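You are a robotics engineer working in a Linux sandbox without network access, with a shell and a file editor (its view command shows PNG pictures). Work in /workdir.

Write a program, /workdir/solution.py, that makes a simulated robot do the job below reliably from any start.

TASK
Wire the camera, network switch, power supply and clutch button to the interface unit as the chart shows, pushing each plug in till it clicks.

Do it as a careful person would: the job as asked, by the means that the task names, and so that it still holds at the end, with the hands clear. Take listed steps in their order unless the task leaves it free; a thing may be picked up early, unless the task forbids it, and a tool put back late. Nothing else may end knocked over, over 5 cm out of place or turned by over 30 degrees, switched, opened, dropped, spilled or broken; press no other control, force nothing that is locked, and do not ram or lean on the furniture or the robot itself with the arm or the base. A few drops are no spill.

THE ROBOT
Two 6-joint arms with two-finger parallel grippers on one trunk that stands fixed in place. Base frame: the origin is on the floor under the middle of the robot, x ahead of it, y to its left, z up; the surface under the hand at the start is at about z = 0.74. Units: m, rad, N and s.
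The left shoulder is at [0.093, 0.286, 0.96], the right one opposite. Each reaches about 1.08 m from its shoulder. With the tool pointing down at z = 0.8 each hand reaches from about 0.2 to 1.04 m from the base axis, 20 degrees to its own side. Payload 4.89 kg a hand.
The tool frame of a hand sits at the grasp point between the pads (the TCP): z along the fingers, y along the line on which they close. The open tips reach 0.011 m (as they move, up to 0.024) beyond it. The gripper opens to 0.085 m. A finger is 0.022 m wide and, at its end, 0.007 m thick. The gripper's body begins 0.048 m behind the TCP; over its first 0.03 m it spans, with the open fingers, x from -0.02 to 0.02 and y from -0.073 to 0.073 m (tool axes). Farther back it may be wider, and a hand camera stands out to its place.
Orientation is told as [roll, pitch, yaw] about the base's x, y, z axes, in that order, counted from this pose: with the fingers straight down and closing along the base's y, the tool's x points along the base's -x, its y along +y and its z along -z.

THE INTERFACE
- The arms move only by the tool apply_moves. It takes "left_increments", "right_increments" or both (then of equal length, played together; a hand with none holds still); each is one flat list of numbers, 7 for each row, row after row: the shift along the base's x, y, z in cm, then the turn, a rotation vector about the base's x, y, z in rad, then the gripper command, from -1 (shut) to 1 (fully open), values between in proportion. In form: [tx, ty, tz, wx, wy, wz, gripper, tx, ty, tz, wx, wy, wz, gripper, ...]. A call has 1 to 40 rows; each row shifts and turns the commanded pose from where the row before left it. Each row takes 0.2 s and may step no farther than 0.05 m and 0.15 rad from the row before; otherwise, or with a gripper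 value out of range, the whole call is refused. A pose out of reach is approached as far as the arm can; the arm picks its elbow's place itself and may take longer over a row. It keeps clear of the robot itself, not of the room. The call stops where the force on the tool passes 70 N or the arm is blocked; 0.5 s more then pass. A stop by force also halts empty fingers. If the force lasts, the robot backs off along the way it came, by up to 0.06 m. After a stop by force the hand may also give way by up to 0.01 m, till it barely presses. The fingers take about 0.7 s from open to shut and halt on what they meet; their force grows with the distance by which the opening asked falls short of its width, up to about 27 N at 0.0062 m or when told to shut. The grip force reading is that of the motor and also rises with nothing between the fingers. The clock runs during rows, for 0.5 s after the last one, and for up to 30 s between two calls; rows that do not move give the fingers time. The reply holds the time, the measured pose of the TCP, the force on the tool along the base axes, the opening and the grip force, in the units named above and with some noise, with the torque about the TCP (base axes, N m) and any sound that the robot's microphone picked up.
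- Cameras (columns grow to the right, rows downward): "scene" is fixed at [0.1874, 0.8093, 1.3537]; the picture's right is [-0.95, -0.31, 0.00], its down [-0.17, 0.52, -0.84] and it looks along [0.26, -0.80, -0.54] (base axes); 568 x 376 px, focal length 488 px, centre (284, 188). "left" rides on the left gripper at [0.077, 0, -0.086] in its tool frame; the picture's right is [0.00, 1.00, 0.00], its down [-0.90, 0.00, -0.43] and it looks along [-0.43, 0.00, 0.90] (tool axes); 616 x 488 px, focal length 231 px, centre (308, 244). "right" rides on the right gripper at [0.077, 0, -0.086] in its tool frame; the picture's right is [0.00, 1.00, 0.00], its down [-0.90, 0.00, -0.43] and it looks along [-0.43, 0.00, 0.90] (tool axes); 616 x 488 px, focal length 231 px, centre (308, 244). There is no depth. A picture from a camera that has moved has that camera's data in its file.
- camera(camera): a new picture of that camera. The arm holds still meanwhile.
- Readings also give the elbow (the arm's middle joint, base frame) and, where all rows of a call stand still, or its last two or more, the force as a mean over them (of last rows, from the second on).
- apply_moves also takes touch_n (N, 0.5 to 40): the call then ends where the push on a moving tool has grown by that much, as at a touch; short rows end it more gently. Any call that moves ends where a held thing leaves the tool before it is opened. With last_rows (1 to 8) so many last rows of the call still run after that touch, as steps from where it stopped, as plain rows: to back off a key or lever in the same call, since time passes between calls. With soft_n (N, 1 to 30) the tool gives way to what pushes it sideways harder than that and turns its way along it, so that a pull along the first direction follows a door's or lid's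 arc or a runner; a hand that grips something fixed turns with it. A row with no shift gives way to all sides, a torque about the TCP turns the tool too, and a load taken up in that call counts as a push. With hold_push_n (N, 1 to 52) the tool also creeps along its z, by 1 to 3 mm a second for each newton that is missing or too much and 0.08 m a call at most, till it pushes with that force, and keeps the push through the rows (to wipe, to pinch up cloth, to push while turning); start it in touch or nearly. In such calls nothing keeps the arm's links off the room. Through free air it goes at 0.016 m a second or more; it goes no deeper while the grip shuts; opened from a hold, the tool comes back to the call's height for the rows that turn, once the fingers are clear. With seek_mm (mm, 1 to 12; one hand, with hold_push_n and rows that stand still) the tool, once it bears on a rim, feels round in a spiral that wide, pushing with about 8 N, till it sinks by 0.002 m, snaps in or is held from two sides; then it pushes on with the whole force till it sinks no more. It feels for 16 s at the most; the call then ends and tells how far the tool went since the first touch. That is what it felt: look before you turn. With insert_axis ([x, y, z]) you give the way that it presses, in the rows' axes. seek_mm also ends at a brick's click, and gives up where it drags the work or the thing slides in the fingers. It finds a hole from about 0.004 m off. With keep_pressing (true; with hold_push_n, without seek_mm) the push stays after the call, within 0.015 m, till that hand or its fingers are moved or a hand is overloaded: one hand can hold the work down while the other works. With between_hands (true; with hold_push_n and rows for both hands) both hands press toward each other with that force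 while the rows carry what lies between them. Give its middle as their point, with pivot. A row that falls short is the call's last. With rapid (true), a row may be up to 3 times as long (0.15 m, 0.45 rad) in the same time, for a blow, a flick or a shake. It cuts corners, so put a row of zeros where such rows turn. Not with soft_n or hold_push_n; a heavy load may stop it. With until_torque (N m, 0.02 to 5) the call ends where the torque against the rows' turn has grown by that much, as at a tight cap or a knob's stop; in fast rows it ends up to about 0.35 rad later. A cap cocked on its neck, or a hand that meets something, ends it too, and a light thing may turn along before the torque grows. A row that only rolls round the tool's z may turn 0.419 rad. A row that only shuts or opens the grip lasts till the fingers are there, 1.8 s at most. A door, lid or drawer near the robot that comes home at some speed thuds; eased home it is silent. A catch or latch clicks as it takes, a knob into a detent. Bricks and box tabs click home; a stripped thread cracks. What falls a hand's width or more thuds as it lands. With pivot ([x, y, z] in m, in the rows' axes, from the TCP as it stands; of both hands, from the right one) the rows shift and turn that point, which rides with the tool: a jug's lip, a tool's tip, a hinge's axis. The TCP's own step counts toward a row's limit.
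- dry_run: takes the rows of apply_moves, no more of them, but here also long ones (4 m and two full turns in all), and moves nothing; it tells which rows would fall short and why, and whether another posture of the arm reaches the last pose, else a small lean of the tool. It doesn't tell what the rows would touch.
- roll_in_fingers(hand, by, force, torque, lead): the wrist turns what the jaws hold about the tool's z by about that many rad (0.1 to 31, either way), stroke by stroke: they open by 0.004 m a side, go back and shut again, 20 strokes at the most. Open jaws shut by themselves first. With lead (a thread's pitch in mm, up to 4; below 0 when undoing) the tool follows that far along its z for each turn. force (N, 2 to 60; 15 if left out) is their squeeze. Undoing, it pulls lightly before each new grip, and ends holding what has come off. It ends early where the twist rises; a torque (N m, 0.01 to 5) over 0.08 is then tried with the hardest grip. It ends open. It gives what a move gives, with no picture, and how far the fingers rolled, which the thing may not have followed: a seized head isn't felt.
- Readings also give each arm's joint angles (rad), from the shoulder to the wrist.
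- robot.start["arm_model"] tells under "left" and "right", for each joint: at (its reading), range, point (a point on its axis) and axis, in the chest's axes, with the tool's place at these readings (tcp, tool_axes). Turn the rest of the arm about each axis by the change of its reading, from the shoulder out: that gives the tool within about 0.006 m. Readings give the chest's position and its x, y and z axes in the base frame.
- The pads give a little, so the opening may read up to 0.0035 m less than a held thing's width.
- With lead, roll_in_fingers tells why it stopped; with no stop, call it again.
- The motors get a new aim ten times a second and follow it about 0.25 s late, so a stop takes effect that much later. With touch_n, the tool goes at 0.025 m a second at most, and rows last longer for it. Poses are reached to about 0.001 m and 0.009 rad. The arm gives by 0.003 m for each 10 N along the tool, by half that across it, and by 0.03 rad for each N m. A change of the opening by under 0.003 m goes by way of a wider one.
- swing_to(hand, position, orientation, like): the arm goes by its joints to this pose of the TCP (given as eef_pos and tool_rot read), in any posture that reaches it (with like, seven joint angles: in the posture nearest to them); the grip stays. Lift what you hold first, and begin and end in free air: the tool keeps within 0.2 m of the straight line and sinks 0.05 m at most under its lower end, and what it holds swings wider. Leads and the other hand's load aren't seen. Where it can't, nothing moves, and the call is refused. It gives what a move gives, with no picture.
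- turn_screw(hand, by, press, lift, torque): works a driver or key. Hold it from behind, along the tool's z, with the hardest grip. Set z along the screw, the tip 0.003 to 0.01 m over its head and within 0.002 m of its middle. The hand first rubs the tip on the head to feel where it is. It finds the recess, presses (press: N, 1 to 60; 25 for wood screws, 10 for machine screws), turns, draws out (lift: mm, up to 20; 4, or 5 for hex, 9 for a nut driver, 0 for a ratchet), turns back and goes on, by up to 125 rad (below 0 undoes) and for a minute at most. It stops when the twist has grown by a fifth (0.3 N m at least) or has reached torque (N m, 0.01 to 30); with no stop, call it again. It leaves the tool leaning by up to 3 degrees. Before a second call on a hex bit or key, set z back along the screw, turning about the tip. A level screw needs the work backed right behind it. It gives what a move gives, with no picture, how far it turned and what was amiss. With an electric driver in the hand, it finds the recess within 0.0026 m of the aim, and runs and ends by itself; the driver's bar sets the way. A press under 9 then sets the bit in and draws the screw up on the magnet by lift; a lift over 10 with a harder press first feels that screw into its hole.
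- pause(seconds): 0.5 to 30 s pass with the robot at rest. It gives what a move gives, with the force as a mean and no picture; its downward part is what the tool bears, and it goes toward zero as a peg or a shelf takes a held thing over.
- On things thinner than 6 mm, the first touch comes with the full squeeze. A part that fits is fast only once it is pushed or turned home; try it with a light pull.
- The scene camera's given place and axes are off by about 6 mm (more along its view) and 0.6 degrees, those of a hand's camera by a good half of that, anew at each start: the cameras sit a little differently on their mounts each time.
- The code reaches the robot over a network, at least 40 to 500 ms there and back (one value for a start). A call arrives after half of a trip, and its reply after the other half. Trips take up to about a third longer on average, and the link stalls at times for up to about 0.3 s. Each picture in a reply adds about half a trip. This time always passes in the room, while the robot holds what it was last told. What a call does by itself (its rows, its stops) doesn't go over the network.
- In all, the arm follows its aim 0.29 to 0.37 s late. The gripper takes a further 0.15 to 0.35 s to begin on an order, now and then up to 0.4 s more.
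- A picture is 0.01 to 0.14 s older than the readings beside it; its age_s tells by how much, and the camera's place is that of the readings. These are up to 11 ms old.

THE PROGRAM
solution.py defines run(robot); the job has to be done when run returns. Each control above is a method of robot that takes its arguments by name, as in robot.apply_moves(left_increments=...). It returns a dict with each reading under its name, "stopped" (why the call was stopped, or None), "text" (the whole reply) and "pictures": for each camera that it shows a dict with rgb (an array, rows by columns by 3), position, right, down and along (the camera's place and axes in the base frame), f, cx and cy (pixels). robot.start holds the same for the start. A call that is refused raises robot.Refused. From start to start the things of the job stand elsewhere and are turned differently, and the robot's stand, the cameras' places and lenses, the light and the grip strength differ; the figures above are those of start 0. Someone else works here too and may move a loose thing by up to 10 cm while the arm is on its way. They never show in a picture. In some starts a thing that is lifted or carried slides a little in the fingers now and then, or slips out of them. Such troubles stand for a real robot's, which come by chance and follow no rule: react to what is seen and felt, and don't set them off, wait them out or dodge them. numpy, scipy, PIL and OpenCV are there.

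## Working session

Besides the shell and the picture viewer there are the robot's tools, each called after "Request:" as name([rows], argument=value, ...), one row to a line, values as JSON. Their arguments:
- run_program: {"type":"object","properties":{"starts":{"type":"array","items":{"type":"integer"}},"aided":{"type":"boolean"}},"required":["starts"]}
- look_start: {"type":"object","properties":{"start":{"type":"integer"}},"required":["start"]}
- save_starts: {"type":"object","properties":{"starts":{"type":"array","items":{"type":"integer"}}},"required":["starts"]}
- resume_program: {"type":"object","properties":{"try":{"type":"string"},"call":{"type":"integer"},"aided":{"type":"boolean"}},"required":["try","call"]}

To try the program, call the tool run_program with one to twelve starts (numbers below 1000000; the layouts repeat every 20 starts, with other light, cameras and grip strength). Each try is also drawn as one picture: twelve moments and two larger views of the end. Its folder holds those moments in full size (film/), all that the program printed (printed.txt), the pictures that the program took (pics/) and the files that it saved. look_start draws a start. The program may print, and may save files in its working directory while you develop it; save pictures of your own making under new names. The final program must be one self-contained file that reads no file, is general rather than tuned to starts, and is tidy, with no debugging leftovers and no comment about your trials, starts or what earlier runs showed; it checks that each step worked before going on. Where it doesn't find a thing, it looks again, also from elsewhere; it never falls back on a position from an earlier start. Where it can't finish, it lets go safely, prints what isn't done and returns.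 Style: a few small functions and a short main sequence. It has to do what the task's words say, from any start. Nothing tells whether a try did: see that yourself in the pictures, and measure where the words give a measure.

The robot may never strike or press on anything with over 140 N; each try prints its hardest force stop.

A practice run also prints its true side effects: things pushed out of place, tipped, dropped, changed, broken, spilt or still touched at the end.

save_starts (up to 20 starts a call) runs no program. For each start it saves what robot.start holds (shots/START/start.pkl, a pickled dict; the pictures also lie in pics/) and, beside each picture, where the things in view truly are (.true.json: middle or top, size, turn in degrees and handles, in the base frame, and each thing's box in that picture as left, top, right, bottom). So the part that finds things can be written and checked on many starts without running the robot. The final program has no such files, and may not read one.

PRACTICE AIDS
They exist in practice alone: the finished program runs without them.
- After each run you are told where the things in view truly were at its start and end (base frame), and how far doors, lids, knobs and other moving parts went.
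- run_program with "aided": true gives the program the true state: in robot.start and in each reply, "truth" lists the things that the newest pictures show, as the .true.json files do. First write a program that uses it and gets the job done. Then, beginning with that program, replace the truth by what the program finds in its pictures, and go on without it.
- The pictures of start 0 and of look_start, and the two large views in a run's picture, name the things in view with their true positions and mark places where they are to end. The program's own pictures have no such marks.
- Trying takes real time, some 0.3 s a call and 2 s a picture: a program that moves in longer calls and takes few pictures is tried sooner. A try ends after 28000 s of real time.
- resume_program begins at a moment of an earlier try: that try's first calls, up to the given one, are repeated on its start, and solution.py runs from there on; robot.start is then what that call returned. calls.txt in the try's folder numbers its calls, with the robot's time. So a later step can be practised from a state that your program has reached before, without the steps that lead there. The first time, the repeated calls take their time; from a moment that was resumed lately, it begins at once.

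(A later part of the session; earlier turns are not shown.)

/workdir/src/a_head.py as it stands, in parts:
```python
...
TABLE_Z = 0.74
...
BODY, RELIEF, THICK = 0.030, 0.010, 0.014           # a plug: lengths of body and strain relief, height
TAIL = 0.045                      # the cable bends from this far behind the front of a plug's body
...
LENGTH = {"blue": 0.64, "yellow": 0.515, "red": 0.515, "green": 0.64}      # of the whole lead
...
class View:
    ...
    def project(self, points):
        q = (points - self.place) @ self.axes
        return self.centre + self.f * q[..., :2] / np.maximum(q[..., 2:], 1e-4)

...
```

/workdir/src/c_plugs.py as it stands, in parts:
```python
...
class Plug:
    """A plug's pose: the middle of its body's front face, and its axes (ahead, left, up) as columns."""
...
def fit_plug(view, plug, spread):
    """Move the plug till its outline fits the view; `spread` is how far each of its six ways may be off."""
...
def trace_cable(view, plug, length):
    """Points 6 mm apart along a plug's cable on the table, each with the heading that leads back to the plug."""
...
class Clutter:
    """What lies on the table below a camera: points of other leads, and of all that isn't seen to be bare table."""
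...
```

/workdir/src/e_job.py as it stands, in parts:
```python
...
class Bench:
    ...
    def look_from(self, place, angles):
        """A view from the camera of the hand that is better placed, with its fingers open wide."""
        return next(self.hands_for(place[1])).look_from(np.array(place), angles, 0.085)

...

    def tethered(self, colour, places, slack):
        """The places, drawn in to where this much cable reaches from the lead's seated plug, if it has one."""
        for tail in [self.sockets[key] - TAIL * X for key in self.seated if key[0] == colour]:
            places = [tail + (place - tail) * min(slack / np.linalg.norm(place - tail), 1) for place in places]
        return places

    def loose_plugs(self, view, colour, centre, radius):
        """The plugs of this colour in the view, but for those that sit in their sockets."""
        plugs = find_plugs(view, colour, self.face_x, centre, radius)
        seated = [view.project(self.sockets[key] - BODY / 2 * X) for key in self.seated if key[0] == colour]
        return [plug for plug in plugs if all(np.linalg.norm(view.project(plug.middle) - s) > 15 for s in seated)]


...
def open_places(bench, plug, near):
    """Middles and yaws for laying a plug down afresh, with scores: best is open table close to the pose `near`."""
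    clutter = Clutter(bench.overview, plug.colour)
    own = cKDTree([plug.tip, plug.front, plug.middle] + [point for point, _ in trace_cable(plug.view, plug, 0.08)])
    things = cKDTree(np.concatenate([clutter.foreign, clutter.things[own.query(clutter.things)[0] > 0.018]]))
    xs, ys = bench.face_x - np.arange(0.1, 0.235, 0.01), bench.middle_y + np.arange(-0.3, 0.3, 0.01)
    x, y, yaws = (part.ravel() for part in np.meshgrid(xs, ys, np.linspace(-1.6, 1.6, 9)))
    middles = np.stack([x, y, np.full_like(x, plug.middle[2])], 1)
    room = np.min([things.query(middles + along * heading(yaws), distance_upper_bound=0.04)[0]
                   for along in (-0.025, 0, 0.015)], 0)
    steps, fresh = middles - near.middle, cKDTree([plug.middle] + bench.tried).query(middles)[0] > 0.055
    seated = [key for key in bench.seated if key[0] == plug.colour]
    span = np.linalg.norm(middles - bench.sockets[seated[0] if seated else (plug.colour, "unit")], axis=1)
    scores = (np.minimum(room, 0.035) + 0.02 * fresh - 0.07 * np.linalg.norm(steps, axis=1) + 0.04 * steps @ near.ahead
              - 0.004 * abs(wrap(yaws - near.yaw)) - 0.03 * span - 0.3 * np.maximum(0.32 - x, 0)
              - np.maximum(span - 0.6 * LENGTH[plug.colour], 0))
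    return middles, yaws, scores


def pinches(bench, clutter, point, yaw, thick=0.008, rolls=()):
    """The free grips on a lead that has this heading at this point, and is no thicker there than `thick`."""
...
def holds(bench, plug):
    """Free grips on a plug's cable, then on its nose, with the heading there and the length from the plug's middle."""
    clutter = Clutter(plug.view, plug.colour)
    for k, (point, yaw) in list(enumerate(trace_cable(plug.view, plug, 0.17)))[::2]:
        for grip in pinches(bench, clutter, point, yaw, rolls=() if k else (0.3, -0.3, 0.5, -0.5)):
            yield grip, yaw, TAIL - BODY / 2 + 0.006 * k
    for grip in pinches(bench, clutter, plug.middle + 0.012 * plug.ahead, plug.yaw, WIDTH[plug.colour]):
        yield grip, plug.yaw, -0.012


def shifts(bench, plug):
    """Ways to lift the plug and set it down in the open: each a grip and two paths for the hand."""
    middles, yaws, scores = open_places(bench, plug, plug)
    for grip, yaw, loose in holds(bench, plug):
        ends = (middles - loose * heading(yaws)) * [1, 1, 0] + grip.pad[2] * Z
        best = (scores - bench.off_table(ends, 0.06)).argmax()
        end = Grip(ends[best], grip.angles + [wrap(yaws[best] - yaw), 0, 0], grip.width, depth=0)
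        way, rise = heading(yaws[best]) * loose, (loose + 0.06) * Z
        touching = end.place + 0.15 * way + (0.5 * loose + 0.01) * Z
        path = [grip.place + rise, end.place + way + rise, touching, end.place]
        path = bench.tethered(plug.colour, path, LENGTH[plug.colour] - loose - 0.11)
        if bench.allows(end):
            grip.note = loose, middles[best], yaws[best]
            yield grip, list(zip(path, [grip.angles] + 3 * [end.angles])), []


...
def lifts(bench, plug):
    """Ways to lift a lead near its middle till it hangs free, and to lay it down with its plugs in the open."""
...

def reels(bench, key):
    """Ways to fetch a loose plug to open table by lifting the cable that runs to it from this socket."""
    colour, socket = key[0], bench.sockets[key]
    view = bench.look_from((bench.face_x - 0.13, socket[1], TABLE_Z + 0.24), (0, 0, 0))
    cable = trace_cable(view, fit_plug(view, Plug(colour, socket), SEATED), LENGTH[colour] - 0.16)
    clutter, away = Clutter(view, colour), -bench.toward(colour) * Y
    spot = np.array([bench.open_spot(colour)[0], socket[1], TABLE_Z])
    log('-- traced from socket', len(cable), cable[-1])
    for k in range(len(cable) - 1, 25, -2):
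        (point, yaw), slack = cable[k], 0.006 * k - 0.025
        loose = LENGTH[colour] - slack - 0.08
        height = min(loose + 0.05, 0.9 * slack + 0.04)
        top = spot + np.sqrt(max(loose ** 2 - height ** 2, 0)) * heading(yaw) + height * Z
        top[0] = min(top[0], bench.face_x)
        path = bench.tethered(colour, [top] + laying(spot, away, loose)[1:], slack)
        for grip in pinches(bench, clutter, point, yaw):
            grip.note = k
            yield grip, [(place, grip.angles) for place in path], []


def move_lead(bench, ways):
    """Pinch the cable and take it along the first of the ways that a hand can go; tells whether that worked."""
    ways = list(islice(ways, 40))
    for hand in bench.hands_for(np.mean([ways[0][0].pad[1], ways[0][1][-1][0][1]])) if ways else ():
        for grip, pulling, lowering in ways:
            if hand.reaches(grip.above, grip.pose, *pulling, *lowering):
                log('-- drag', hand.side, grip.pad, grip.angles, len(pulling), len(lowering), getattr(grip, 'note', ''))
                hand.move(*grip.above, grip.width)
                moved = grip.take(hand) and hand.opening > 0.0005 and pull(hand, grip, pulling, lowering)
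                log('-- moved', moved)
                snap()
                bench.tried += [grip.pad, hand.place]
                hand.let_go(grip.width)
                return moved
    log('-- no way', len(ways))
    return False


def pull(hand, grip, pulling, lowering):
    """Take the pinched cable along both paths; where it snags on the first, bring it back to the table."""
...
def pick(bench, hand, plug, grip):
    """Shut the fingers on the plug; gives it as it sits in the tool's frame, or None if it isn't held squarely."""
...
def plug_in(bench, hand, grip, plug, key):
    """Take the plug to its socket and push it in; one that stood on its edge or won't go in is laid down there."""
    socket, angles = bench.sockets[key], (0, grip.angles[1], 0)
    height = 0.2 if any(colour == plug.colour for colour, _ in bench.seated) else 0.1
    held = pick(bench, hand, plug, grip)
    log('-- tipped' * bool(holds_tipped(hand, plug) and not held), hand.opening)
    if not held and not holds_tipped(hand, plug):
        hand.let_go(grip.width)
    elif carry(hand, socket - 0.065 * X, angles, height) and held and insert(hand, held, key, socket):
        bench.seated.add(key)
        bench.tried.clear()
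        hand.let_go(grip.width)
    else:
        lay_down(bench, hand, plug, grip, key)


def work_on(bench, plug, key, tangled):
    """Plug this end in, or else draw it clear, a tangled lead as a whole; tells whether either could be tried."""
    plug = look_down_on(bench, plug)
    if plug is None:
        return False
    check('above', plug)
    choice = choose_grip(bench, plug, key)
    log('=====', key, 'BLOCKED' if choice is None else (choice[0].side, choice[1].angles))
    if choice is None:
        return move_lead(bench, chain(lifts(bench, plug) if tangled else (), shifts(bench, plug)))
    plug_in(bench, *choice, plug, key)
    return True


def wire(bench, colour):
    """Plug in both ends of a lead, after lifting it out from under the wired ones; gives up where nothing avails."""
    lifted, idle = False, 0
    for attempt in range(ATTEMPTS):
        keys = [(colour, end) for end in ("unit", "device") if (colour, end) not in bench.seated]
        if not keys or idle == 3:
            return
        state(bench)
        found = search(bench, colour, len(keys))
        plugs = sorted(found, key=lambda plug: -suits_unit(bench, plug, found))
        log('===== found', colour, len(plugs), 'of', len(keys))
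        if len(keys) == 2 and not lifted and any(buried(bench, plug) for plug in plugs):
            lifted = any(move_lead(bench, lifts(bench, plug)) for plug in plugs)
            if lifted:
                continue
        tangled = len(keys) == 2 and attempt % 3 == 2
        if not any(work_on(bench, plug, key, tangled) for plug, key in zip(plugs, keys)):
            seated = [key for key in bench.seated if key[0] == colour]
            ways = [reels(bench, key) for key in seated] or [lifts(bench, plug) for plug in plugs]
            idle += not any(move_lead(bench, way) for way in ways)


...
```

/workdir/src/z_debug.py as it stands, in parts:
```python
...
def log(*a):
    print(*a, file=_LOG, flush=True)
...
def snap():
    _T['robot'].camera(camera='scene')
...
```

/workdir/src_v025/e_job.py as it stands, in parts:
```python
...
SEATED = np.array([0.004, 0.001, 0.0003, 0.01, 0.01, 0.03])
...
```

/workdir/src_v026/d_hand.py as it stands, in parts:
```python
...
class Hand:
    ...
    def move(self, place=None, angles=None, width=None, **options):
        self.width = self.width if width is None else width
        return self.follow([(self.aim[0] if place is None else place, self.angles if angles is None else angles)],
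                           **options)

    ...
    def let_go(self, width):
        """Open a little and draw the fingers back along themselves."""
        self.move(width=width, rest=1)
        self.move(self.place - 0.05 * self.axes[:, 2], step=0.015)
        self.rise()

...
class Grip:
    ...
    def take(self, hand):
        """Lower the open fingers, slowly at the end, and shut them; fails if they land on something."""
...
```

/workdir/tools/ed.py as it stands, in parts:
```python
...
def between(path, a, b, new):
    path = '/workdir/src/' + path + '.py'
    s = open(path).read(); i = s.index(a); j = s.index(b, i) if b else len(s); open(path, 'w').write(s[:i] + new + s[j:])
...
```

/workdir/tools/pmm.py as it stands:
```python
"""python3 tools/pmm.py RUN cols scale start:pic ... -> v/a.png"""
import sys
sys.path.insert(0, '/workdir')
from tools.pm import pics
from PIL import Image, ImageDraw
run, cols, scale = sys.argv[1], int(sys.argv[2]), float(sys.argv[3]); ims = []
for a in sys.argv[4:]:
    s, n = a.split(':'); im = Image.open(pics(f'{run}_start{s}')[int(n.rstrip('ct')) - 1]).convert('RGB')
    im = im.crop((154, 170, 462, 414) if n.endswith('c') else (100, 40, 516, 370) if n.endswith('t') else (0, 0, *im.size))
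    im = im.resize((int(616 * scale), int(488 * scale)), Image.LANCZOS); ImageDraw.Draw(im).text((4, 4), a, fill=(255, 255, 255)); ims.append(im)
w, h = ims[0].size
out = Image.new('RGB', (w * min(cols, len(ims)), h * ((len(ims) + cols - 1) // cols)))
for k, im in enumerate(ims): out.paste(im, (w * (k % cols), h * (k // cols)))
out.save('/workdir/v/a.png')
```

```bash
cd /workdir && cp -r src src_v028 && PYTHONPATH=. python3 - <<'E'
from tools.ed import *
sub(J, '''    def tethered(self, colour, places, slack):
        """The places, drawn in to where this much cable reaches from the lead's seated plug, if it has one."""
        for tail in [self.sockets[key] - TAIL * X for key in self.seated if key[0] == colour]:
''', '''    def anchors(self, colour):
        """The sockets that hold a plug of this lead."""
        return [self.sockets[key] for key in self.seated if key[0] == colour]

    def tethered(self, colour, places, slack):
        """The places, drawn in to where this much cable reaches from the lead's seated plug, if it has one."""
        for tail in [socket - TAIL * X for socket in self.anchors(colour)]:
''')
sub(J, '''        seated = [view.project(self.sockets[key] - BODY / 2 * X) for key in self.seated if key[0] == colour]
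''', '''        seated = [view.project(socket - BODY / 2 * X) for socket in self.anchors(colour)]
''')
sub(J, "np.full_like(x, plug.middle[2])], 1)", "np.full_like(x, TABLE_Z + THICK / 2)], 1)")
sub(J, '''    seated = [key for key in bench.seated if key[0] == plug.colour]
    span = np.linalg.norm(middles - bench.sockets[seated[0] if seated else (plug.colour, "unit")], axis=1)
''', '''    span = np.linalg.norm(middles - (bench.anchors(plug.colour) or [bench.sockets[plug.colour, "unit"]])[0], axis=1)
''')
sub(J, '''    clutter = Clutter(plug.view, plug.colour)
    for k, (point, yaw) in list(enumerate(trace_cable(plug.view, plug, 0.17)))[::2]:
''', '''    clutter = Clutter(plug.view, plug.colour)
    farthest = 0.17 if bench.anchors(plug.colour) else 0.09      # a grip farther along would swing the other end about
    for k, (point, yaw) in list(enumerate(trace_cable(plug.view, plug, farthest)))[::2]:
''')
sub(J, '''def shifts(bench, plug):
    """Ways to lift the plug and set it down in the open: each a grip and two paths for the hand."""
    middles, yaws, scores = open_places(bench, plug, plug)
    for grip, yaw, loose in holds(bench, plug):
''', '''def shifts(bench, plug, near, grips):
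    """Ways to lift a plug by such holds and set it down in the open: each a grip and two paths for the hand."""
    middles, yaws, scores = open_places(bench, plug, near)
    for grip, yaw, loose in grips:
''')
between(J, 'def reels(', 'def move_lead(', '''def reels(bench, key):
    """Ways to fetch the plug that this socket lacks to open table, by the cable that runs to it from its other end."""
    colour, anchor = key[0], bench.anchors(key[0])[0]
    view = bench.look_from((bench.face_x - 0.13, anchor[1], TABLE_Z + 0.24), (0, 0, 0))
    seated, clutter = fit_plug(view, Plug(colour, anchor), SEATED), Clutter(view, colour)
    cable = list(enumerate(trace_cable(view, seated, LENGTH[colour] - 0.16)))
    log('-- traced from socket', len(cable), cable[-1])
    grips = ((grip, yaw + np.pi, LENGTH[colour] - 0.07 - 0.006 * k) for k, (point, yaw) in cable[:25:-2]
             for grip in pinches(bench, clutter, point, yaw))
    return shifts(bench, seated, Plug(colour, bench.sockets[key] - 0.12 * X), grips)


def pinch(hand, grip):
    """Shut the fingers on a lead, and higher up if it arches off the table; tells whether they hold it."""
    hand.move(*grip.above, grip.width)
    if not grip.take(hand):
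        return False
    if hand.opening < 0.0005:
        hand.move(width=grip.width + 0.02, rest=1)
        hand.move(hand.place + 0.025 * Z, step=0.01)
        hand.move(width=0, rest=1)
    return hand.opening > 0.0005


''')
sub(J, '''                hand.move(*grip.above, grip.width)
                moved = grip.take(hand) and hand.opening > 0.0005 and pull(hand, grip, pulling, lowering)
''', '''                moved = pinch(hand, grip) and pull(hand, grip, pulling, lowering)
''')
sub(J, '''        return move_lead(bench, chain(lifts(bench, plug) if tangled else (), shifts(bench, plug)))
''', '''        nearby = shifts(bench, plug, plug, holds(bench, plug))
        return move_lead(bench, chain(lifts(bench, plug) if tangled else (), nearby))
''')
sub(J, '''            seated = [key for key in bench.seated if key[0] == colour]
            ways = [reels(bench, key) for key in seated] or [lifts(bench, plug) for plug in plugs]
''', '''            ways = [lifts(bench, plug) for plug in plugs] if len(keys) == 2 else [reels(bench, keys[0])]
''')
sub(J, "height = 0.2 if any(colour == plug.colour for colour, _ in bench.seated) else 0.1", "height = 0.2 if bench.anchors(plug.colour) else 0.1")
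E
cat > exp/stress3.py <<'E'


# ==== STRESS: drop the second plug over the front edge once per lead
_plug_in = plug_in
_S = {'done': set()}
def plug_in(bench, hand, grip, plug, key):
    if bench.anchors(plug.colour) and plug.colour not in _S['done']:
        _S['done'].add(plug.colour)
        held = pick(bench, hand, plug, grip)
        if held:
            rng = np.random.default_rng(int(bench.face_x * 1e6) + len(_S['done']))
            a = bench.anchors(plug.colour)[0]
            goal = np.array([bench.face_x - rng.uniform(0.35, 0.41), a[1] + rng.uniform(-0.12, 0.12), TABLE_Z + 0.06])
            yaw = np.copysign(rng.uniform(1.6, 2.6), grip.angles[0])
            log('!! drop', goal, yaw)
            hand.move(hand.place + 0.1 * Z, step=0.01)
            hand.move(goal + 0.05 * Z, (yaw, 0, 0), step=0.02)
            hand.move(goal, step=0.02)
        hand.let_go(0.06)
        snap()
        return
    _plug_in(bench, hand, grip, plug, key)
E
./build.sh exp/stress3.py; sed -n '/^def reels/,/^def pull/p' src/e_job.py
```

```text
def reels(bench, key):
    """Ways to fetch the plug that this socket lacks to open table, by the cable that runs to it from its other end."""
    colour, anchor = key[0], bench.anchors(key[0])[0]
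    view = bench.look_from((bench.face_x - 0.13, anchor[1], TABLE_Z + 0.24), (0, 0, 0))
    seated, clutter = fit_plug(view, Plug(colour, anchor), SEATED), Clutter(view, colour)
    cable = list(enumerate(trace_cable(view, seated, LENGTH[colour] - 0.16)))
    log('-- traced from socket', len(cable), cable[-1])
    grips = ((grip, yaw + np.pi, LENGTH[colour] - 0.07 - 0.006 * k) for k, (point, yaw) in cable[:25:-2]
             for grip in pinches(bench, clutter, point, yaw))
    return shifts(bench, seated, Plug(colour, bench.sockets[key] - 0.12 * X), grips)


def pinch(hand, grip):
    """Shut the fingers on a lead, and higher up if it arches off the table; tells whether they hold it."""
    hand.move(*grip.above, grip.width)
    if not grip.take(hand):
        return False
    if hand.opening < 0.0005:
        hand.move(width=grip.width + 0.02, rest=1)
        hand.move(hand.place + 0.025 * Z, step=0.01)
        hand.move(width=0, rest=1)
    return hand.opening > 0.0005


def move_lead(bench, ways):
    """Pinch the cable and take it along the first of the ways that a hand can go; tells whether that worked."""
    ways = list(islice(ways, 40))
    for hand in bench.hands_for(np.mean([ways[0][0].pad[1], ways[0][1][-1][0][1]])) if ways else ():
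        for grip, pulling, lowering in ways:
            if hand.reaches(grip.above, grip.pose, *pulling, *lowering):
                log('-- drag', hand.side, grip.pad, grip.angles, len(pulling), len(lowering), getattr(grip, 'note', ''))
                moved = pinch(hand, grip) and pull(hand, grip, pulling, lowering)
                log('-- moved', moved)
                snap()
                bench.tried += [grip.pad, hand.place]
                hand.let_go(grip.width)
                return moved
    log('-- no way', len(ways))
    return False


def pull(hand, grip, pulling, lowering):
```

Request:
run_program(starts=[60,61,63,64,65,66], aided=true)

```text
start 60: the program ran to its end; ended at 3778 s after 1522 calls; force stops 1, the hardest at 70 N; side effects: station blue lead a on the floor; station blue lead b on the floor; picture: runs/029_start60/film.png
truly, at the start (base frame, m): blue lead middle [0.416, -0.094, 0.743]; blue plug middle [0.387, 0.067, 0.747], turned 19.0 degrees; blue plug middle [0.339, 0.05, 0.747], turned 19.0 degrees; yellow lead middle [0.495, -0.057, 0.743]; yellow plug middle [0.499, 0.078, 0.747], turned 9.0 degrees; yellow plug middle [0.449, 0.071, 0.747], turned 9.0 degrees; red lead middle [0.376, 0.28, 0.743]; red plug middle [0.391, 0.147, 0.747], turned 176.0 degrees; red plug middle [0.341, 0.151, 0.747], turned 176.0 degrees; green lead middle [0.5, 0.353, 0.743]; green plug middle [0.539, 0.191, 0.747], turned -175.0 degrees; green plug middle [0.489, 0.187, 0.747], turned -175.0 degrees; wiring chart middle [0.837, 0.067, 0.873], turned -84.0 degrees; gear cover middle [0.63, -0.49, 0.76], turned -90.0 degrees; thumb nut middle [0.53, -0.48, 0.747], turned -90.0 degrees; light switch rocker middle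 [0.985, 0.35, 1.123], turned to 7.0 degrees (shut -7.0, open 7.0)
truly, at the end (base frame, m): blue plug middle [0.137, 0.226, 0.009], turned -115.0 degrees; yellow lead middle [0.48, 0.357, 0.763]; yellow plug middle [0.551, 0.3, 0.781], turned 90.0 degrees; yellow plug middle [0.499, 0.324, 0.752], turned 128.0 degrees; red lead middle [0.445, -0.009, 0.773]; red plug middle [0.55, 0.022, 0.78], turned -90.0 degrees; red plug middle [0.549, -0.099, 0.78], turned 87.0 degrees; green lead middle [0.333, -0.141, 0.688]; green plug middle [0.551, -0.225, 0.78], turned -90.0 degrees; toothed slide middle [0.375, -0.651, 0.76], turned -90.0 degrees; new pinion middle [0.4, -0.55, 0.751], turned -90.0 degrees; thumb nut middle [0.53, -0.54, 0.747], turned -90.0 degrees; thumb nut middle [0.53, -0.48, 0.747], turned -90.0 degrees; toothed slide middle [0.385, -0.769, 0.76], turned 90.0 degrees; gear cover middle [0.63, -0.49, 0.76], turned -90.0 degrees
truly, parts that move: light switch rocker turns from -7 (shut) to 7 (open) degrees: 7 at the start, 7 to 7 on the way, 7 at the end
Not done: the green lead is not plugged into the interface unit.
Not done: the blue lead is not plugged into the interface unit.
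Not done: the yellow lead is not plugged into the interface unit.
Not done: the blue lead is not plugged into the camera.

start 61: the program ran to its end; ended at 1035 s after 467 calls; force stops 0; side effects: none; picture: runs/029_start61/film.png
truly, at the start (base frame, m): blue lead middle [0.33, -0.316, 0.743]; blue plug middle [0.321, -0.153, 0.747], turned 12.0 degrees; blue plug middle [0.272, -0.163, 0.747], turned 12.0 degrees; yellow lead middle [0.453, -0.258, 0.743]; yellow plug middle [0.463, -0.123, 0.747], turned 6.0 degrees; yellow plug middle [0.413, -0.128, 0.747], turned 6.0 degrees; red lead middle [0.257, 0.122, 0.743]; red plug middle [0.316, 0.003, 0.747], turned -164.0 degrees; red plug middle [0.268, -0.011, 0.747], turned -164.0 degrees; green lead middle [0.322, 0.149, 0.743]; green plug middle [0.412, 0.01, 0.747], turned -156.0 degrees; green plug middle [0.366, -0.011, 0.747], turned -156.0 degrees; wiring chart middle [0.783, -0.171, 0.873], turned -92.0 degrees; gear cover middle [0.58, -0.59, 0.76], turned -90.0 degrees; thumb nut middle [0.48, -0.58, 0.747], turned -90.0 degrees; thumb nut middle [0.48, -0.64, 0.747], turned -90.0 degrees
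truly, at the end (base frame, m): blue lead middle [0.358, 0.179, 0.758]; blue plug middle [0.499, 0.026, 0.78], turned -91.0 degrees; blue plug middle [0.5, 0.325, 0.78], turned -90.0 degrees; yellow lead middle [0.371, 0.141, 0.763]; yellow plug middle [0.501, 0.078, 0.78], turned -90.0 degrees; yellow plug middle [0.501, 0.2, 0.78], turned -90.0 degrees; red lead middle [0.372, -0.144, 0.761]; red plug middle [0.5, -0.078, 0.78], turned -90.0 degrees; red plug middle [0.5, -0.2, 0.78], turned -90.0 degrees; green lead middle [0.356, -0.185, 0.762]; green plug middle [0.502, -0.325, 0.78], turned 90.0 degrees; green plug middle [0.502, -0.026, 0.78], turned 90.0 degrees; thumb nut middle [0.48, -0.58, 0.747], turned -90.0 degrees; thumb nut middle [0.48, -0.64, 0.747], turned -90.0 degrees; new pinion middle [0.35, -0.65, 0.751], turned -90.0 degrees; gear cover middle [0.58, -0.59, 0.76], turned -90.0 degrees

start 63: the program ran to its end; ended at 2377 s after 896 calls; force stops 0; side effects: station green lead a on the floor; station green lead b on the floor; picture: runs/029_start63/film.png
truly, at the start (base frame, m): blue lead middle [0.309, -0.261, 0.743]; blue plug middle [0.341, -0.101, 0.747], turned -3.0 degrees; blue plug middle [0.291, -0.099, 0.747], turned -3.0 degrees; yellow lead middle [0.374, -0.14, 0.743]; yellow plug middle [0.389, -0.028, 0.747], turned -26.0 degrees; yellow plug middle [0.344, -0.006, 0.747], turned -26.0 degrees; red lead middle [0.291, 0.229, 0.743]; red plug middle [0.309, 0.096, 0.747], turned 177.0 degrees; red plug middle [0.259, 0.099, 0.747], turned 177.0 degrees; green lead middle [0.391, 0.328, 0.743]; green plug middle [0.447, 0.171, 0.747], turned -169.0 degrees; green plug middle [0.397, 0.162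, 0.747], turned -169.0 degrees; wiring chart middle [0.818, 0.023, 0.873], turned -88.0 degrees
truly, at the end (base frame, m): blue lead middle [0.37, 0.215, 0.758]; blue plug middle [0.499, 0.076, 0.78], turned -90.0 degrees; blue plug middle [0.499, 0.375, 0.78], turned -89.0 degrees; yellow lead middle [0.432, 0.171, 0.782]; yellow plug middle [0.5, 0.127, 0.78], turned -88.0 degrees; yellow plug middle [0.501, 0.25, 0.78], turned 90.0 degrees; red lead middle [0.372, -0.087, 0.769]; red plug middle [0.5, -0.15, 0.78], turned 90.0 degrees; red plug middle [0.5, -0.028, 0.78], turned 90.0 degrees; thumb nut middle [0.48, -0.59, 0.747], turned -90.0 degrees; new pinion middle [0.35, -0.6, 0.751], turned -90.0 degrees; thumb nut middle [0.48, -0.53, 0.747], turned -90.0 degrees; toothed slide middle [0.325, -0.701, 0.76], turned -90.0 degrees; gear cover middle [0.58, -0.54, 0.76], turned -90.0 degrees; toothed slide middle [0.335, -0.819, 0.76], turned 90.0 degrees
Not done: the green lead is not plugged into the interface unit.
Not done: the green lead is not plugged into the clutch button.

start 64: the program crashed; ended at 448 s after 177 calls; force stops 0; side effects: station yellow lead b on the floor; picture: runs/029_start64/film.png
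truly, at the start (base frame, m): blue lead middle [0.352, -0.326, 0.743]; blue plug middle [0.397, -0.169, 0.747], turned -7.0 degrees; blue plug middle [0.347, -0.163, 0.747], turned -7.0 degrees; yellow lead middle [0.521, -0.317, 0.743]; yellow plug middle [0.495, -0.181, 0.747], turned 36.0 degrees; yellow plug middle [0.454, -0.21, 0.747], turned 36.0 degrees; red lead middle [0.463, 0.226, 0.743]; red plug middle [0.512, 0.101, 0.747], turned -169.0 degrees; red plug middle [0.463, 0.092, 0.747], turned -169.0 degrees; green lead middle [0.414, 0.073, 0.743]; green plug middle [0.509, -0.064, 0.747], turned -154.0 degrees; green plug middle [0.464, -0.086, 0.747], turned -154.0 degrees; wiring chart middle [0.838, -0.219, 0.873], turned -83.0 degrees; thumb nut middle [0.53, -0.68, 0.747], turned -90.0 degrees; gear cover middle [0.63, -0.69, 0.76], turned -90.0 degrees
truly, at the end (base frame, m): blue lead middle [0.351, -0.321, 0.743]; blue plug middle [0.379, -0.158, 0.747], turned 0.0 degrees; blue plug middle [0.347, -0.163, 0.747], turned -7.0 degrees; red lead middle [0.463, 0.226, 0.743]; red plug middle [0.512, 0.101, 0.747], turned -169.0 degrees; red plug middle [0.463, 0.092, 0.747], turned -169.0 degrees; green lead middle [0.415, 0.073, 0.743]; green plug middle [0.509, -0.064, 0.747], turned -155.0 degrees; green plug middle [0.464, -0.086, 0.747], turned -154.0 degrees
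Traceback (most recent call last):
  File "solution.py", line 1145, in run
    _run(_T['robot'])
    ~~~~^^^^^^^^^^^^^
  File "solution.py", line 1088, in run
    unwired = wire_all(Bench(hands, sockets)) if sockets else []
              ~~~~~~~~^^^^^^^^^^^^^^^^^^^^^^^
  File "solution.py", line 1077, in wire_all
    wire(bench, colour)
    ~~~~^^^^^^^^^^^^^^^
  File "solution.py", line 1040, in wire
    idle += not any(move_lead(bench, way) for way in ways)
                ~~~^^^^^^^^^^^^^^^^^^^^^^^^^^^^^^^^^^^^^^^
  File "solution.py", line 1040, in <genexpr>
    idle += not any(move_lead(bench, way) for way in ways)
                    ~~~~~~~~~^^^^^^^^^^^^
  File "solution.py", line 815, in move_lead
    ways = list(islice(ways, 40))
  File "solution.py", line 748, in shifts
    middles, yaws, scores = open_places(bench, plug, near)
                            ~~~~~~~~~~~^^^^^^^^^^^^^^^^^^^
  File "solution.py", line 711, in open_places
    own = cKDTree([plug.tip, plug.front, plug.middle] + [point for point, _ in trace_cable(plug.view, plug, 0.08)])
                                                                               ~~~~~~~~~~~^^^^^^^^^^^^^^^^^^^^^^^
  File "solution.py", line 377, in trace_cable
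    image = np.maximum(view.strands(plug.colour), 0.5 * ndimage.maximum_filter(view.others(plug.colour), 3))
                       ^^^^^^^^^^^^
AttributeError: 'NoneType' object has no attribute 'strands'

start 65: the program ran to its end; ended at 2685 s after 945 calls; force stops 0; side effects: station blue lead a on the floor; station blue lead b on the floor; station green lead a on the floor; station green lead b on the floor; picture: runs/029_start65/film.png
truly, at the start (base frame, m): blue lead middle [0.366, -0.222, 0.743]; blue plug middle [0.425, -0.069, 0.747], turned -12.0 degrees; blue plug middle [0.376, -0.059, 0.747], turned -12.0 degrees; yellow lead middle [0.557, -0.173, 0.743]; yellow plug middle [0.541, -0.037, 0.747], turned 22.0 degrees; yellow plug middle [0.494, -0.056, 0.747], turned 22.0 degrees; red lead middle [0.377, 0.229, 0.743]; red plug middle [0.414, 0.1, 0.747], turned -175.0 degrees; red plug middle [0.364, 0.095, 0.747], turned -175.0 degrees; green lead middle [0.446, 0.396, 0.743]; green plug middle [0.558, 0.274, 0.747], turned -146.0 degrees; green plug middle [0.516, 0.246, 0.747], turned -146.0 degrees; light switch rocker middle [1.035, 0.35, 1.123], turned to 7.0 degrees (shut -7.0, open 7.0); wiring chart middle [0.912, 0.025, 0.873], turned -91.0 degrees
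truly, at the end (base frame, m): blue lead middle [0.198, 0.334, 0.021]; blue plug middle [0.241, 0.277, 0.007], turned 144.0 degrees; blue plug middle [0.235, 0.211, 0.007], turned 159.0 degrees; yellow lead middle [0.474, 0.247, 0.761]; yellow plug middle [0.6, 0.178, 0.78], turned -90.0 degrees; yellow plug middle [0.602, 0.3, 0.78], turned -90.0 degrees; red lead middle [0.473, -0.028, 0.765]; red plug middle [0.599, 0.022, 0.78], turned -90.0 degrees; red plug middle [0.6, -0.1, 0.78], turned -90.0 degrees; green lead middle [0.255, 0.117, 0.013]; green plug middle [0.15, 0.218, 0.007], turned -132.0 degrees; green plug middle [0.143, 0.247, 0.007], turned 42.0 degrees; toothed slide middle [0.425, -0.651, 0.76], turned -90.0 degrees; new pinion middle [0.45, -0.55, 0.751], turned -90.0 degrees; thumb nut middle [0.58, -0.54, 0.747], turned -90.0 degrees; toothed slide middle [0.435, -0.769, 0.76], turned 90.0 degrees
truly, parts that move: light switch rocker turns from -7 (shut) to 7 (open) degrees: 7 at the start, 7 to 7 on the way, 7 at the end
Not done: the green lead is not plugged into the interface unit.
Not done: the blue lead is not plugged into the interface unit.
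Not done: the blue lead is not plugged into the camera.
Not done: the green lead is not plugged into the clutch button.

start 66: the program ran to its end; ended at 1468 s after 661 calls; force stops 2, the hardest at 70 N; side effects: none; picture: runs/029_start66/film.png
truly, at the start (base frame, m): blue lead middle [0.284, -0.303, 0.743]; blue plug middle [0.346, -0.151, 0.747], turned -13.0 degrees; blue plug middle [0.297, -0.14, 0.747], turned -13.0 degrees; yellow lead middle [0.389, -0.251, 0.743]; yellow plug middle [0.467, -0.14, 0.747], turned -24.0 degrees; yellow plug middle [0.421, -0.12, 0.747], turned -24.0 degrees; red lead middle [0.238, 0.079, 0.738]; red plug middle [0.326, -0.021, 0.747], turned -148.0 degrees; red plug middle [0.283, -0.047, 0.747], turned -148.0 degrees; green lead middle [0.367, 0.134, 0.743]; green plug middle [0.458, -0.006, 0.747], turned -156.0 degrees; green plug middle [0.412, -0.026, 0.747], turned -156.0 degrees; light switch rocker middle [0.935, 0.15, 1.123], turned to 7.0 degrees (shut -7.0, open 7.0); wiring chart middle [0.78, -0.158, 0.873], turned -90.0 degrees; gear cover middle [0.58, -0.69, 0.76], turned -90.0 degrees; thumb nut middle [0.48, -0.68, 0.747], turned -90.0 degrees
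truly, at the end (base frame, m): blue lead middle [0.362, 0.063, 0.755]; blue plug middle [0.499, -0.072, 0.779], turned -95.0 degrees; blue plug middle [0.499, 0.224, 0.78], turned -89.0 degrees; yellow lead middle [0.371, 0.039, 0.761]; yellow plug middle [0.501, -0.022, 0.78], turned -91.0 degrees; yellow plug middle [0.5, 0.1, 0.78], turned -90.0 degrees; red lead middle [0.374, -0.24, 0.76]; red plug middle [0.499, -0.178, 0.78], turned -91.0 degrees; red plug middle [0.5, -0.3, 0.78], turned -90.0 degrees; green lead middle [0.356, -0.281, 0.759]; green plug middle [0.501, -0.126, 0.78], turned -90.0 degrees; green plug middle [0.502, -0.425, 0.78], turned -90.0 degrees; thumb nut middle [0.48, -0.68, 0.747], turned -90.0 degrees; thumb nut middle [0.48, -0.74, 0.747], turned -90.0 degrees; new pinion middle [0.35, -0.75, 0.751], turned -90.0 degrees; gear cover middle [0.58, -0.69, 0.76], turned -90.0 degrees
truly, parts that move: light switch rocker turns from -7 (shut) to 7 (open) degrees: 7 at the start, 7 to 7 on the way, 7 at the end
```

```bash
cd /workdir; python3 tools/brief.py 029 | cut -c1-330; grep -A7 '!! drop' runs/029_start6[0345]/log.txt | cut -c14-230 | grep -E "drop|heard|stopped|left the"
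```

```text
60 |Y: Pu21 ok Bd25 d Pd28 OOR#103 OOR#104 lost34 R! Bd38 d0 R! Bd42 d! R! |B: Pu47 ok Pd51 OOR#213 lost57 R lost63 R lost69 R lost75 R lost81 R lost87 R0 lost92 R0 lost97 R0 |R: L Pu104 ok Bd108 d Pd111 lost117 R POP#500 Pd121 ok |G: Bu125 d! Bd127 d Pd131 ok R Bu139 d! R! Bu144 d Bu147 d0 R! Pu151 lost157 R! low0.0 low0.0 |Y: 
61 |Y: Pru21 ok Pd25 OOR#82 Bd32 d0 R Pd36 ok |B: Pu40 ok Pd44 OOR#183 Bd51 d0 R Pd55 ok |R: Pu59 ok Pd63 OOR#279 Bd70 d0 R Pd74 ok |G: L Pu82 ok Pd86 OOR#402 OOR#403 OOR#406 lost92 R Pd96 ok
63 |Y: Pu21 ok Pd25 OOR#99 lost31 R Bd35 d0 R Pd39 Bd42 d Pd45 ok |B: Pu49 ok Pd53 OOR#250 Bd60 d0 R Bd64 d Pd67 ok |R: L Pu75 ok Pd79 OOR#422 OOR#423 lost85 R Bd89 d Pd92 ok |G: L Pu100 ok Pd104 OOR#566 OOR#567 lost110 R lost116 R lost122 R lost128 R lost134 R lost140 R lost146 R POP#770 low0.0 low0.0 low0.0 lost157 lost161 los
64 |Y: Pu21 ok Pd25 lost31 R POP#114 Pd35 Bd38 d Pd41 TIP139 lost46
65 |Y: Pu21 x tx tx tx tok Pd25 lost31 R! Pd35 ok |B: Pu39 ok lost45 POP#190 R Pd49 OOR#209 lost55 R0 lost60 R0 lost65 R0 |R: L Pu72 ok Pd76 lost82 R Pd86 ok |G: L Pu94 ok Pd98 lost104 R lost110 R lost116 R lost122 R lost128 R lost134 R lost140 R STOP#634 low0.0 low0.0 low0.0 |B: lost151 lost155 lost159 |G: lost163 R lost169 R l
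66 OOR#21 |Y: Pu21 ok Bd25 d Pd28 OOR#102 Bd35 d Pd38 ok |B: Bu42 d Pu45 ok Pd49 OOR#222 Bd56 d0 R R Pd64 TIP139 Pd67 COR214 rg0.5:192 x tx tx tx tx Pd71 ok |R: L0 L0 Bu79 d0 Bd80 d0 L0 L0 L Pu90 ok Pd94 OOR#466 lost100 R Pd104 ok |G: STOP#536 L Pu112 ok Pd116 OOR#589 Bd123 d0 R Pd127 ok
t60/log.txt:!! drop [0.2   0.254 0.8  ] 2.4165077053914468
t60/log.txt:!! drop [0.1812 0.0484 0.8   ] 1.603706997943212
t60/log.txt-#214 t435/645 l n2 [0.1803, 0.0481, 0.8204] [-0.004, -0.002, 1.6] F [0.18, 0.14, 0.07] op 0.0604  heard: thud
t60/log.txt:!! drop [ 0.2055 -0.0084  0.8   ] -2.338960986221779
t60/log.txt:!! drop [ 0.189  -0.1733  0.8   ] 2.580498559001586
t63/log.txt:!! drop [0.1131 0.1183 0.8   ] 2.024697016717613
t63/log.txt:!! drop [0.1344 0.1626 0.8   ] 2.220827915655991
t63/log.txt:!! drop [0.1186 0.0224 0.8   ] -2.46551757048043
t63/log.txt-#424 t942/1381 r n2 [0.2363, -0.0022, 0.8607] [-0.01, -0.089, -2.191] F [-0.03, -0.03, -0.09] op 0.06  heard: thud
t63/log.txt:!! drop [ 0.1303 -0.0045  0.8   ] -2.3760783468854276
t63/log.txt-#568 t1286/1872 r n2 [0.1793, -0.002, 0.847] [-0.01, -0.03, -2.086] F [0.05, 0.05, 0.0] op 0.0604  heard: thud
t64/log.txt:!! drop [0.2015 0.0561 0.8   ] 2.4968710293462326
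t65/log.txt:!! drop [0.2477 0.1672 0.8   ] -2.234822795273297
t65/log.txt:!! drop [0.2279 0.2284 0.8   ] -1.6576387929839782
t65/log.txt-#210 t490/719 l n2 [0.2278, 0.2293, 0.8161] [-0.002, 0.002, -1.658] F [0.11, 0.17, 0.15] op 0.0601  heard: thud, thud
t65/log.txt:!! drop [0.249  0.0761 0.8   ] -1.8664907597912301
t65/log.txt:!! drop [0.2348 0.0437 0.8   ] -2.019457966357293
```

```bash
cd /workdir && grep -n -E "^#(10[6-9]|11[0-7]) " runs/029_start64/log.txt | cut -c1-250; echo; grep -E "^#(18[2-9]|19[0-3]) " runs/029_start65/log.txt | cut -c1-250;  echo; grep -E "^#(49[4-9]|50[0-3]) " runs/029_start60/log.txt | cut -c1-250; grep -h "^-- drag" runs/029_start63/log.txt | tail -8 | cut -c1-200
```

```text
138:#106 t263/312 r n40 [0.3808, -0.0297, 0.9308] [-0.005, 0.009, -0.22] F [0.2, -0.2, -0.3] op 0.0024 {'touch_n': 4}
139:#107 t272/328 r n40 [0.4008, 0.0027, 0.9423] [-0.007, 0.007, -1.216] F [0.0, -0.1, 0.0] op 0.0024 {'touch_n': 4}
140:#108 t282/344 r n40 [0.3779, -0.1031, 0.8847] [-0.005, 0.002, -1.541] F [-0.1, -0.5, -0.3] op 0.0024 {'touch_n': 4}
141:#109 t288/356 r n29 [0.3683, -0.1603, 0.778] [-0.005, 0.002, -1.541] F [1.2, 1.3, -0.9] op 0.0024 {'touch_n': 4} stopped in row 28 (right hand): the force on the tool changed by as much as was asked; the commanded pose now 
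143:#110 PIC33 scene
144:#111 t291/363 r n2 [0.3683, -0.1602, 0.7781] [-0.005, 0.002, -1.541] F [0.06, 0.63, 0.39] op 0.0184 
145:#112 t293/366 r n4 [0.3684, -0.16, 0.8275] [-0.005, 0.004, -1.541] F [0.0, 0.5, -0.2] op 0.0184 
146:#113 t295/370 r n2 [0.3594, -0.1579, 0.8994] [-0.004, 0.012, -1.532] F [7.3, 7.4, -5.3] op 0.0184 
148:#114 t300/379 r n17 [0.445, -0.0994, 0.96] [-0.003, 0.004, -0.007] F [0.08, -0.35, 0.19] op 0.0848  heard: pop
149:#115 PIC34 right
153:#116 t305/386 r n6 [0.5366, -0.0352, 0.8804] [0.002, 0.197, -0.002] F [0.58, 0.43, 0.05] op 0.0848 
154:#117 PIC35 right

#182 t403/565 l n8 [0.3519, 0.0062, 0.7845] [-0.002, -0.005, 0.503] F [0.1, 0.3, 0.1] op 0.018 
#183 t406/568 l n9 [0.3523, 0.0059, 0.7642] [-0.002, -0.005, 0.503] F [0.7, -0.2, -0.4] op 0.018 {'touch_n': 4} stopped in row 9 (left hand): the force on the tool changed by as much as was asked; the commanded pose now li
#184 t408/570 l n2 [0.3522, 0.006, 0.7642] [-0.002, -0.005, 0.503] F [-0.02, 0.23, 0.03] op 0.0029 
#185 t409/572 l n2 [0.352, 0.0065, 0.7821] [-0.002, -0.005, 0.503] F [-0.3, -0.2, -0.2] op 0.0029 
#186 t418/593 l n40 [0.4366, 0.0542, 0.9534] [0.002, 0.005, 0.503] F [-0.2, -0.3, -0.6] op 0.0029 {'touch_n': 4}
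#187 t426/608 l n40 [0.4694, 0.0953, 0.9859] [0.0, 0.002, -0.393] F [0.1, -0.4, 0.4] op 0.0029 {'touch_n': 4}
#188 t435/625 l n40 [0.4983, 0.1347, 1.0009] [0.0, 0.002, -1.396] F [-0.5, -0.3, 0.2] op 0.0029 {'touch_n': 4}
#189 t444/643 l n40 [0.492, -0.0077, 0.9251] [0.0, 0.004, -1.54] F [-0.8, 1.1, -0.2] op 0.0029 {'touch_n': 4}
#190 t453/659 l n39 [0.4908, -0.0973, 0.7689] [0.0, 0.002, -1.54] F [0.6, 0.6, 0.5] op 0.0029 {'touch_n': 4} heard: pop
#191 PIC47 scene
#192 t455/664 l n2 [0.4908, -0.0971, 0.7689] [0.0, 0.002, -1.54] F [-0.27, -0.17, 0.14] op 0.0178 
#193 t456/667 l n4 [0.4903, -0.0971, 0.8193] [0.0, 0.002, -1.54] F [0.1, 0.2, -1.0] op 0.0178 

#494 t1216/1812 l n40 [0.4885, -0.0389, 0.9224] [0.002, -0.002, 1.944] F [0.1, 0.6, -1.2] op 0.0024 {'touch_n': 4}
#495 t1225/1826 l n40 [0.4078, 0.0892, 0.8308] [0.002, 0.0, 1.944] F [0.0, 0.0, 0.3] op 0.0024 {'touch_n': 4}
#496 t1228/1832 l n12 [0.401, 0.1026, 0.7869] [0.002, 0.0, 1.943] F [1.5, -2.1, -0.9] op 0.0024 {'touch_n': 4} stopped in row 12 (left hand): the force on the tool changed by as much as was asked; the commanded pose now l
#497 PIC119 scene
#498 t1229/1836 l n2 [0.4005, 0.1033, 0.787] [0.002, 0.0, 1.943] F [0.83, -0.64, 0.22] op 0.0184 
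#499 t1231/1838 l n4 [0.3996, 0.1012, 0.8371] [0.0, 0.004, 1.939] F [3.4, -2.8, -1.7] op 0.0184 
#500 t1232/1840 l n2 [0.3891, 0.1001, 0.9011] [0.002, 0.002, 1.941] F [-0.3, 0.5, -0.4] op 0.0184  heard: pop
#501 t1237/1843 l n20 [0.4448, 0.0993, 0.96] [-0.005, -0.004, 0.0] F [0.09, -0.07, -0.08] op 0.0852 
#502 PIC120 left
#503 t1242/1850 l n6 [0.3854, -0.02, 0.881] [-0.002, 0.196, 0.0] F [-0.15, -0.73, -0.44] op 0.0852 
-- drag left [0.3808 0.4513 0.743 ] [-0.608  0.     0.   ] 1 4 0.0030000000000000027
-- drag left [0.2543 0.0859 0.743 ] [-0.3535  0.      0.    ] 4 0 (0.31800000000000006, array([ 0.4148, -0.2508,  0.747 ]), np.float64(-1.2000000000000002))
-- drag left [0.2525 0.0272 0.743 ] [0.3477 0.     0.    ] 4 0 (0.32400000000000007, array([ 0.4148, -0.2508,  0.747 ]), np.float64(-1.2000000000000002))
-- drag left [0.2529 0.0353 0.743 ] [0.3467 0.     0.    ] 4 0 (0.32400000000000007, array([ 0.4148, -0.2508,  0.747 ]), np.float64(-1.2000000000000002))
-- drag left [0.2641 0.0318 0.743 ] [0.1967 0.     0.    ] 4 0 (0.3360000000000001, array([ 0.4148, -0.2508,  0.747 ]), np.float64(-1.2000000000000002))
-- drag left [0.2765 0.0342 0.743 ] [0.1472 0.     0.    ] 4 0 (0.3480000000000001, array([ 0.4148, -0.2508,  0.747 ]), np.float64(-1.2000000000000002))
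-- drag left [0.291  0.0426 0.743 ] [0.0985 0.     0.    ] 4 0 (0.3600000000000001, array([ 0.4148, -0.2508,  0.747 ]), np.float64(-1.2000000000000002))
-- drag left [0.255  0.0436 0.743 ] [0.3032 0.     0.    ] 4 0 (0.32400000000000007, array([ 0.4148, -0.2508,  0.747 ]), np.float64(-1.2000000000000002))
```

```bash
cd /workdir && python3 tools/pmm.py 029 4 0.6 64:27 64:32 64:33 64:34 65:41 65:42 65:46 65:47 63:106 63:111 63:112 63:117 63:118 63:123 63:124 63:148
```

```text
(no output)
```

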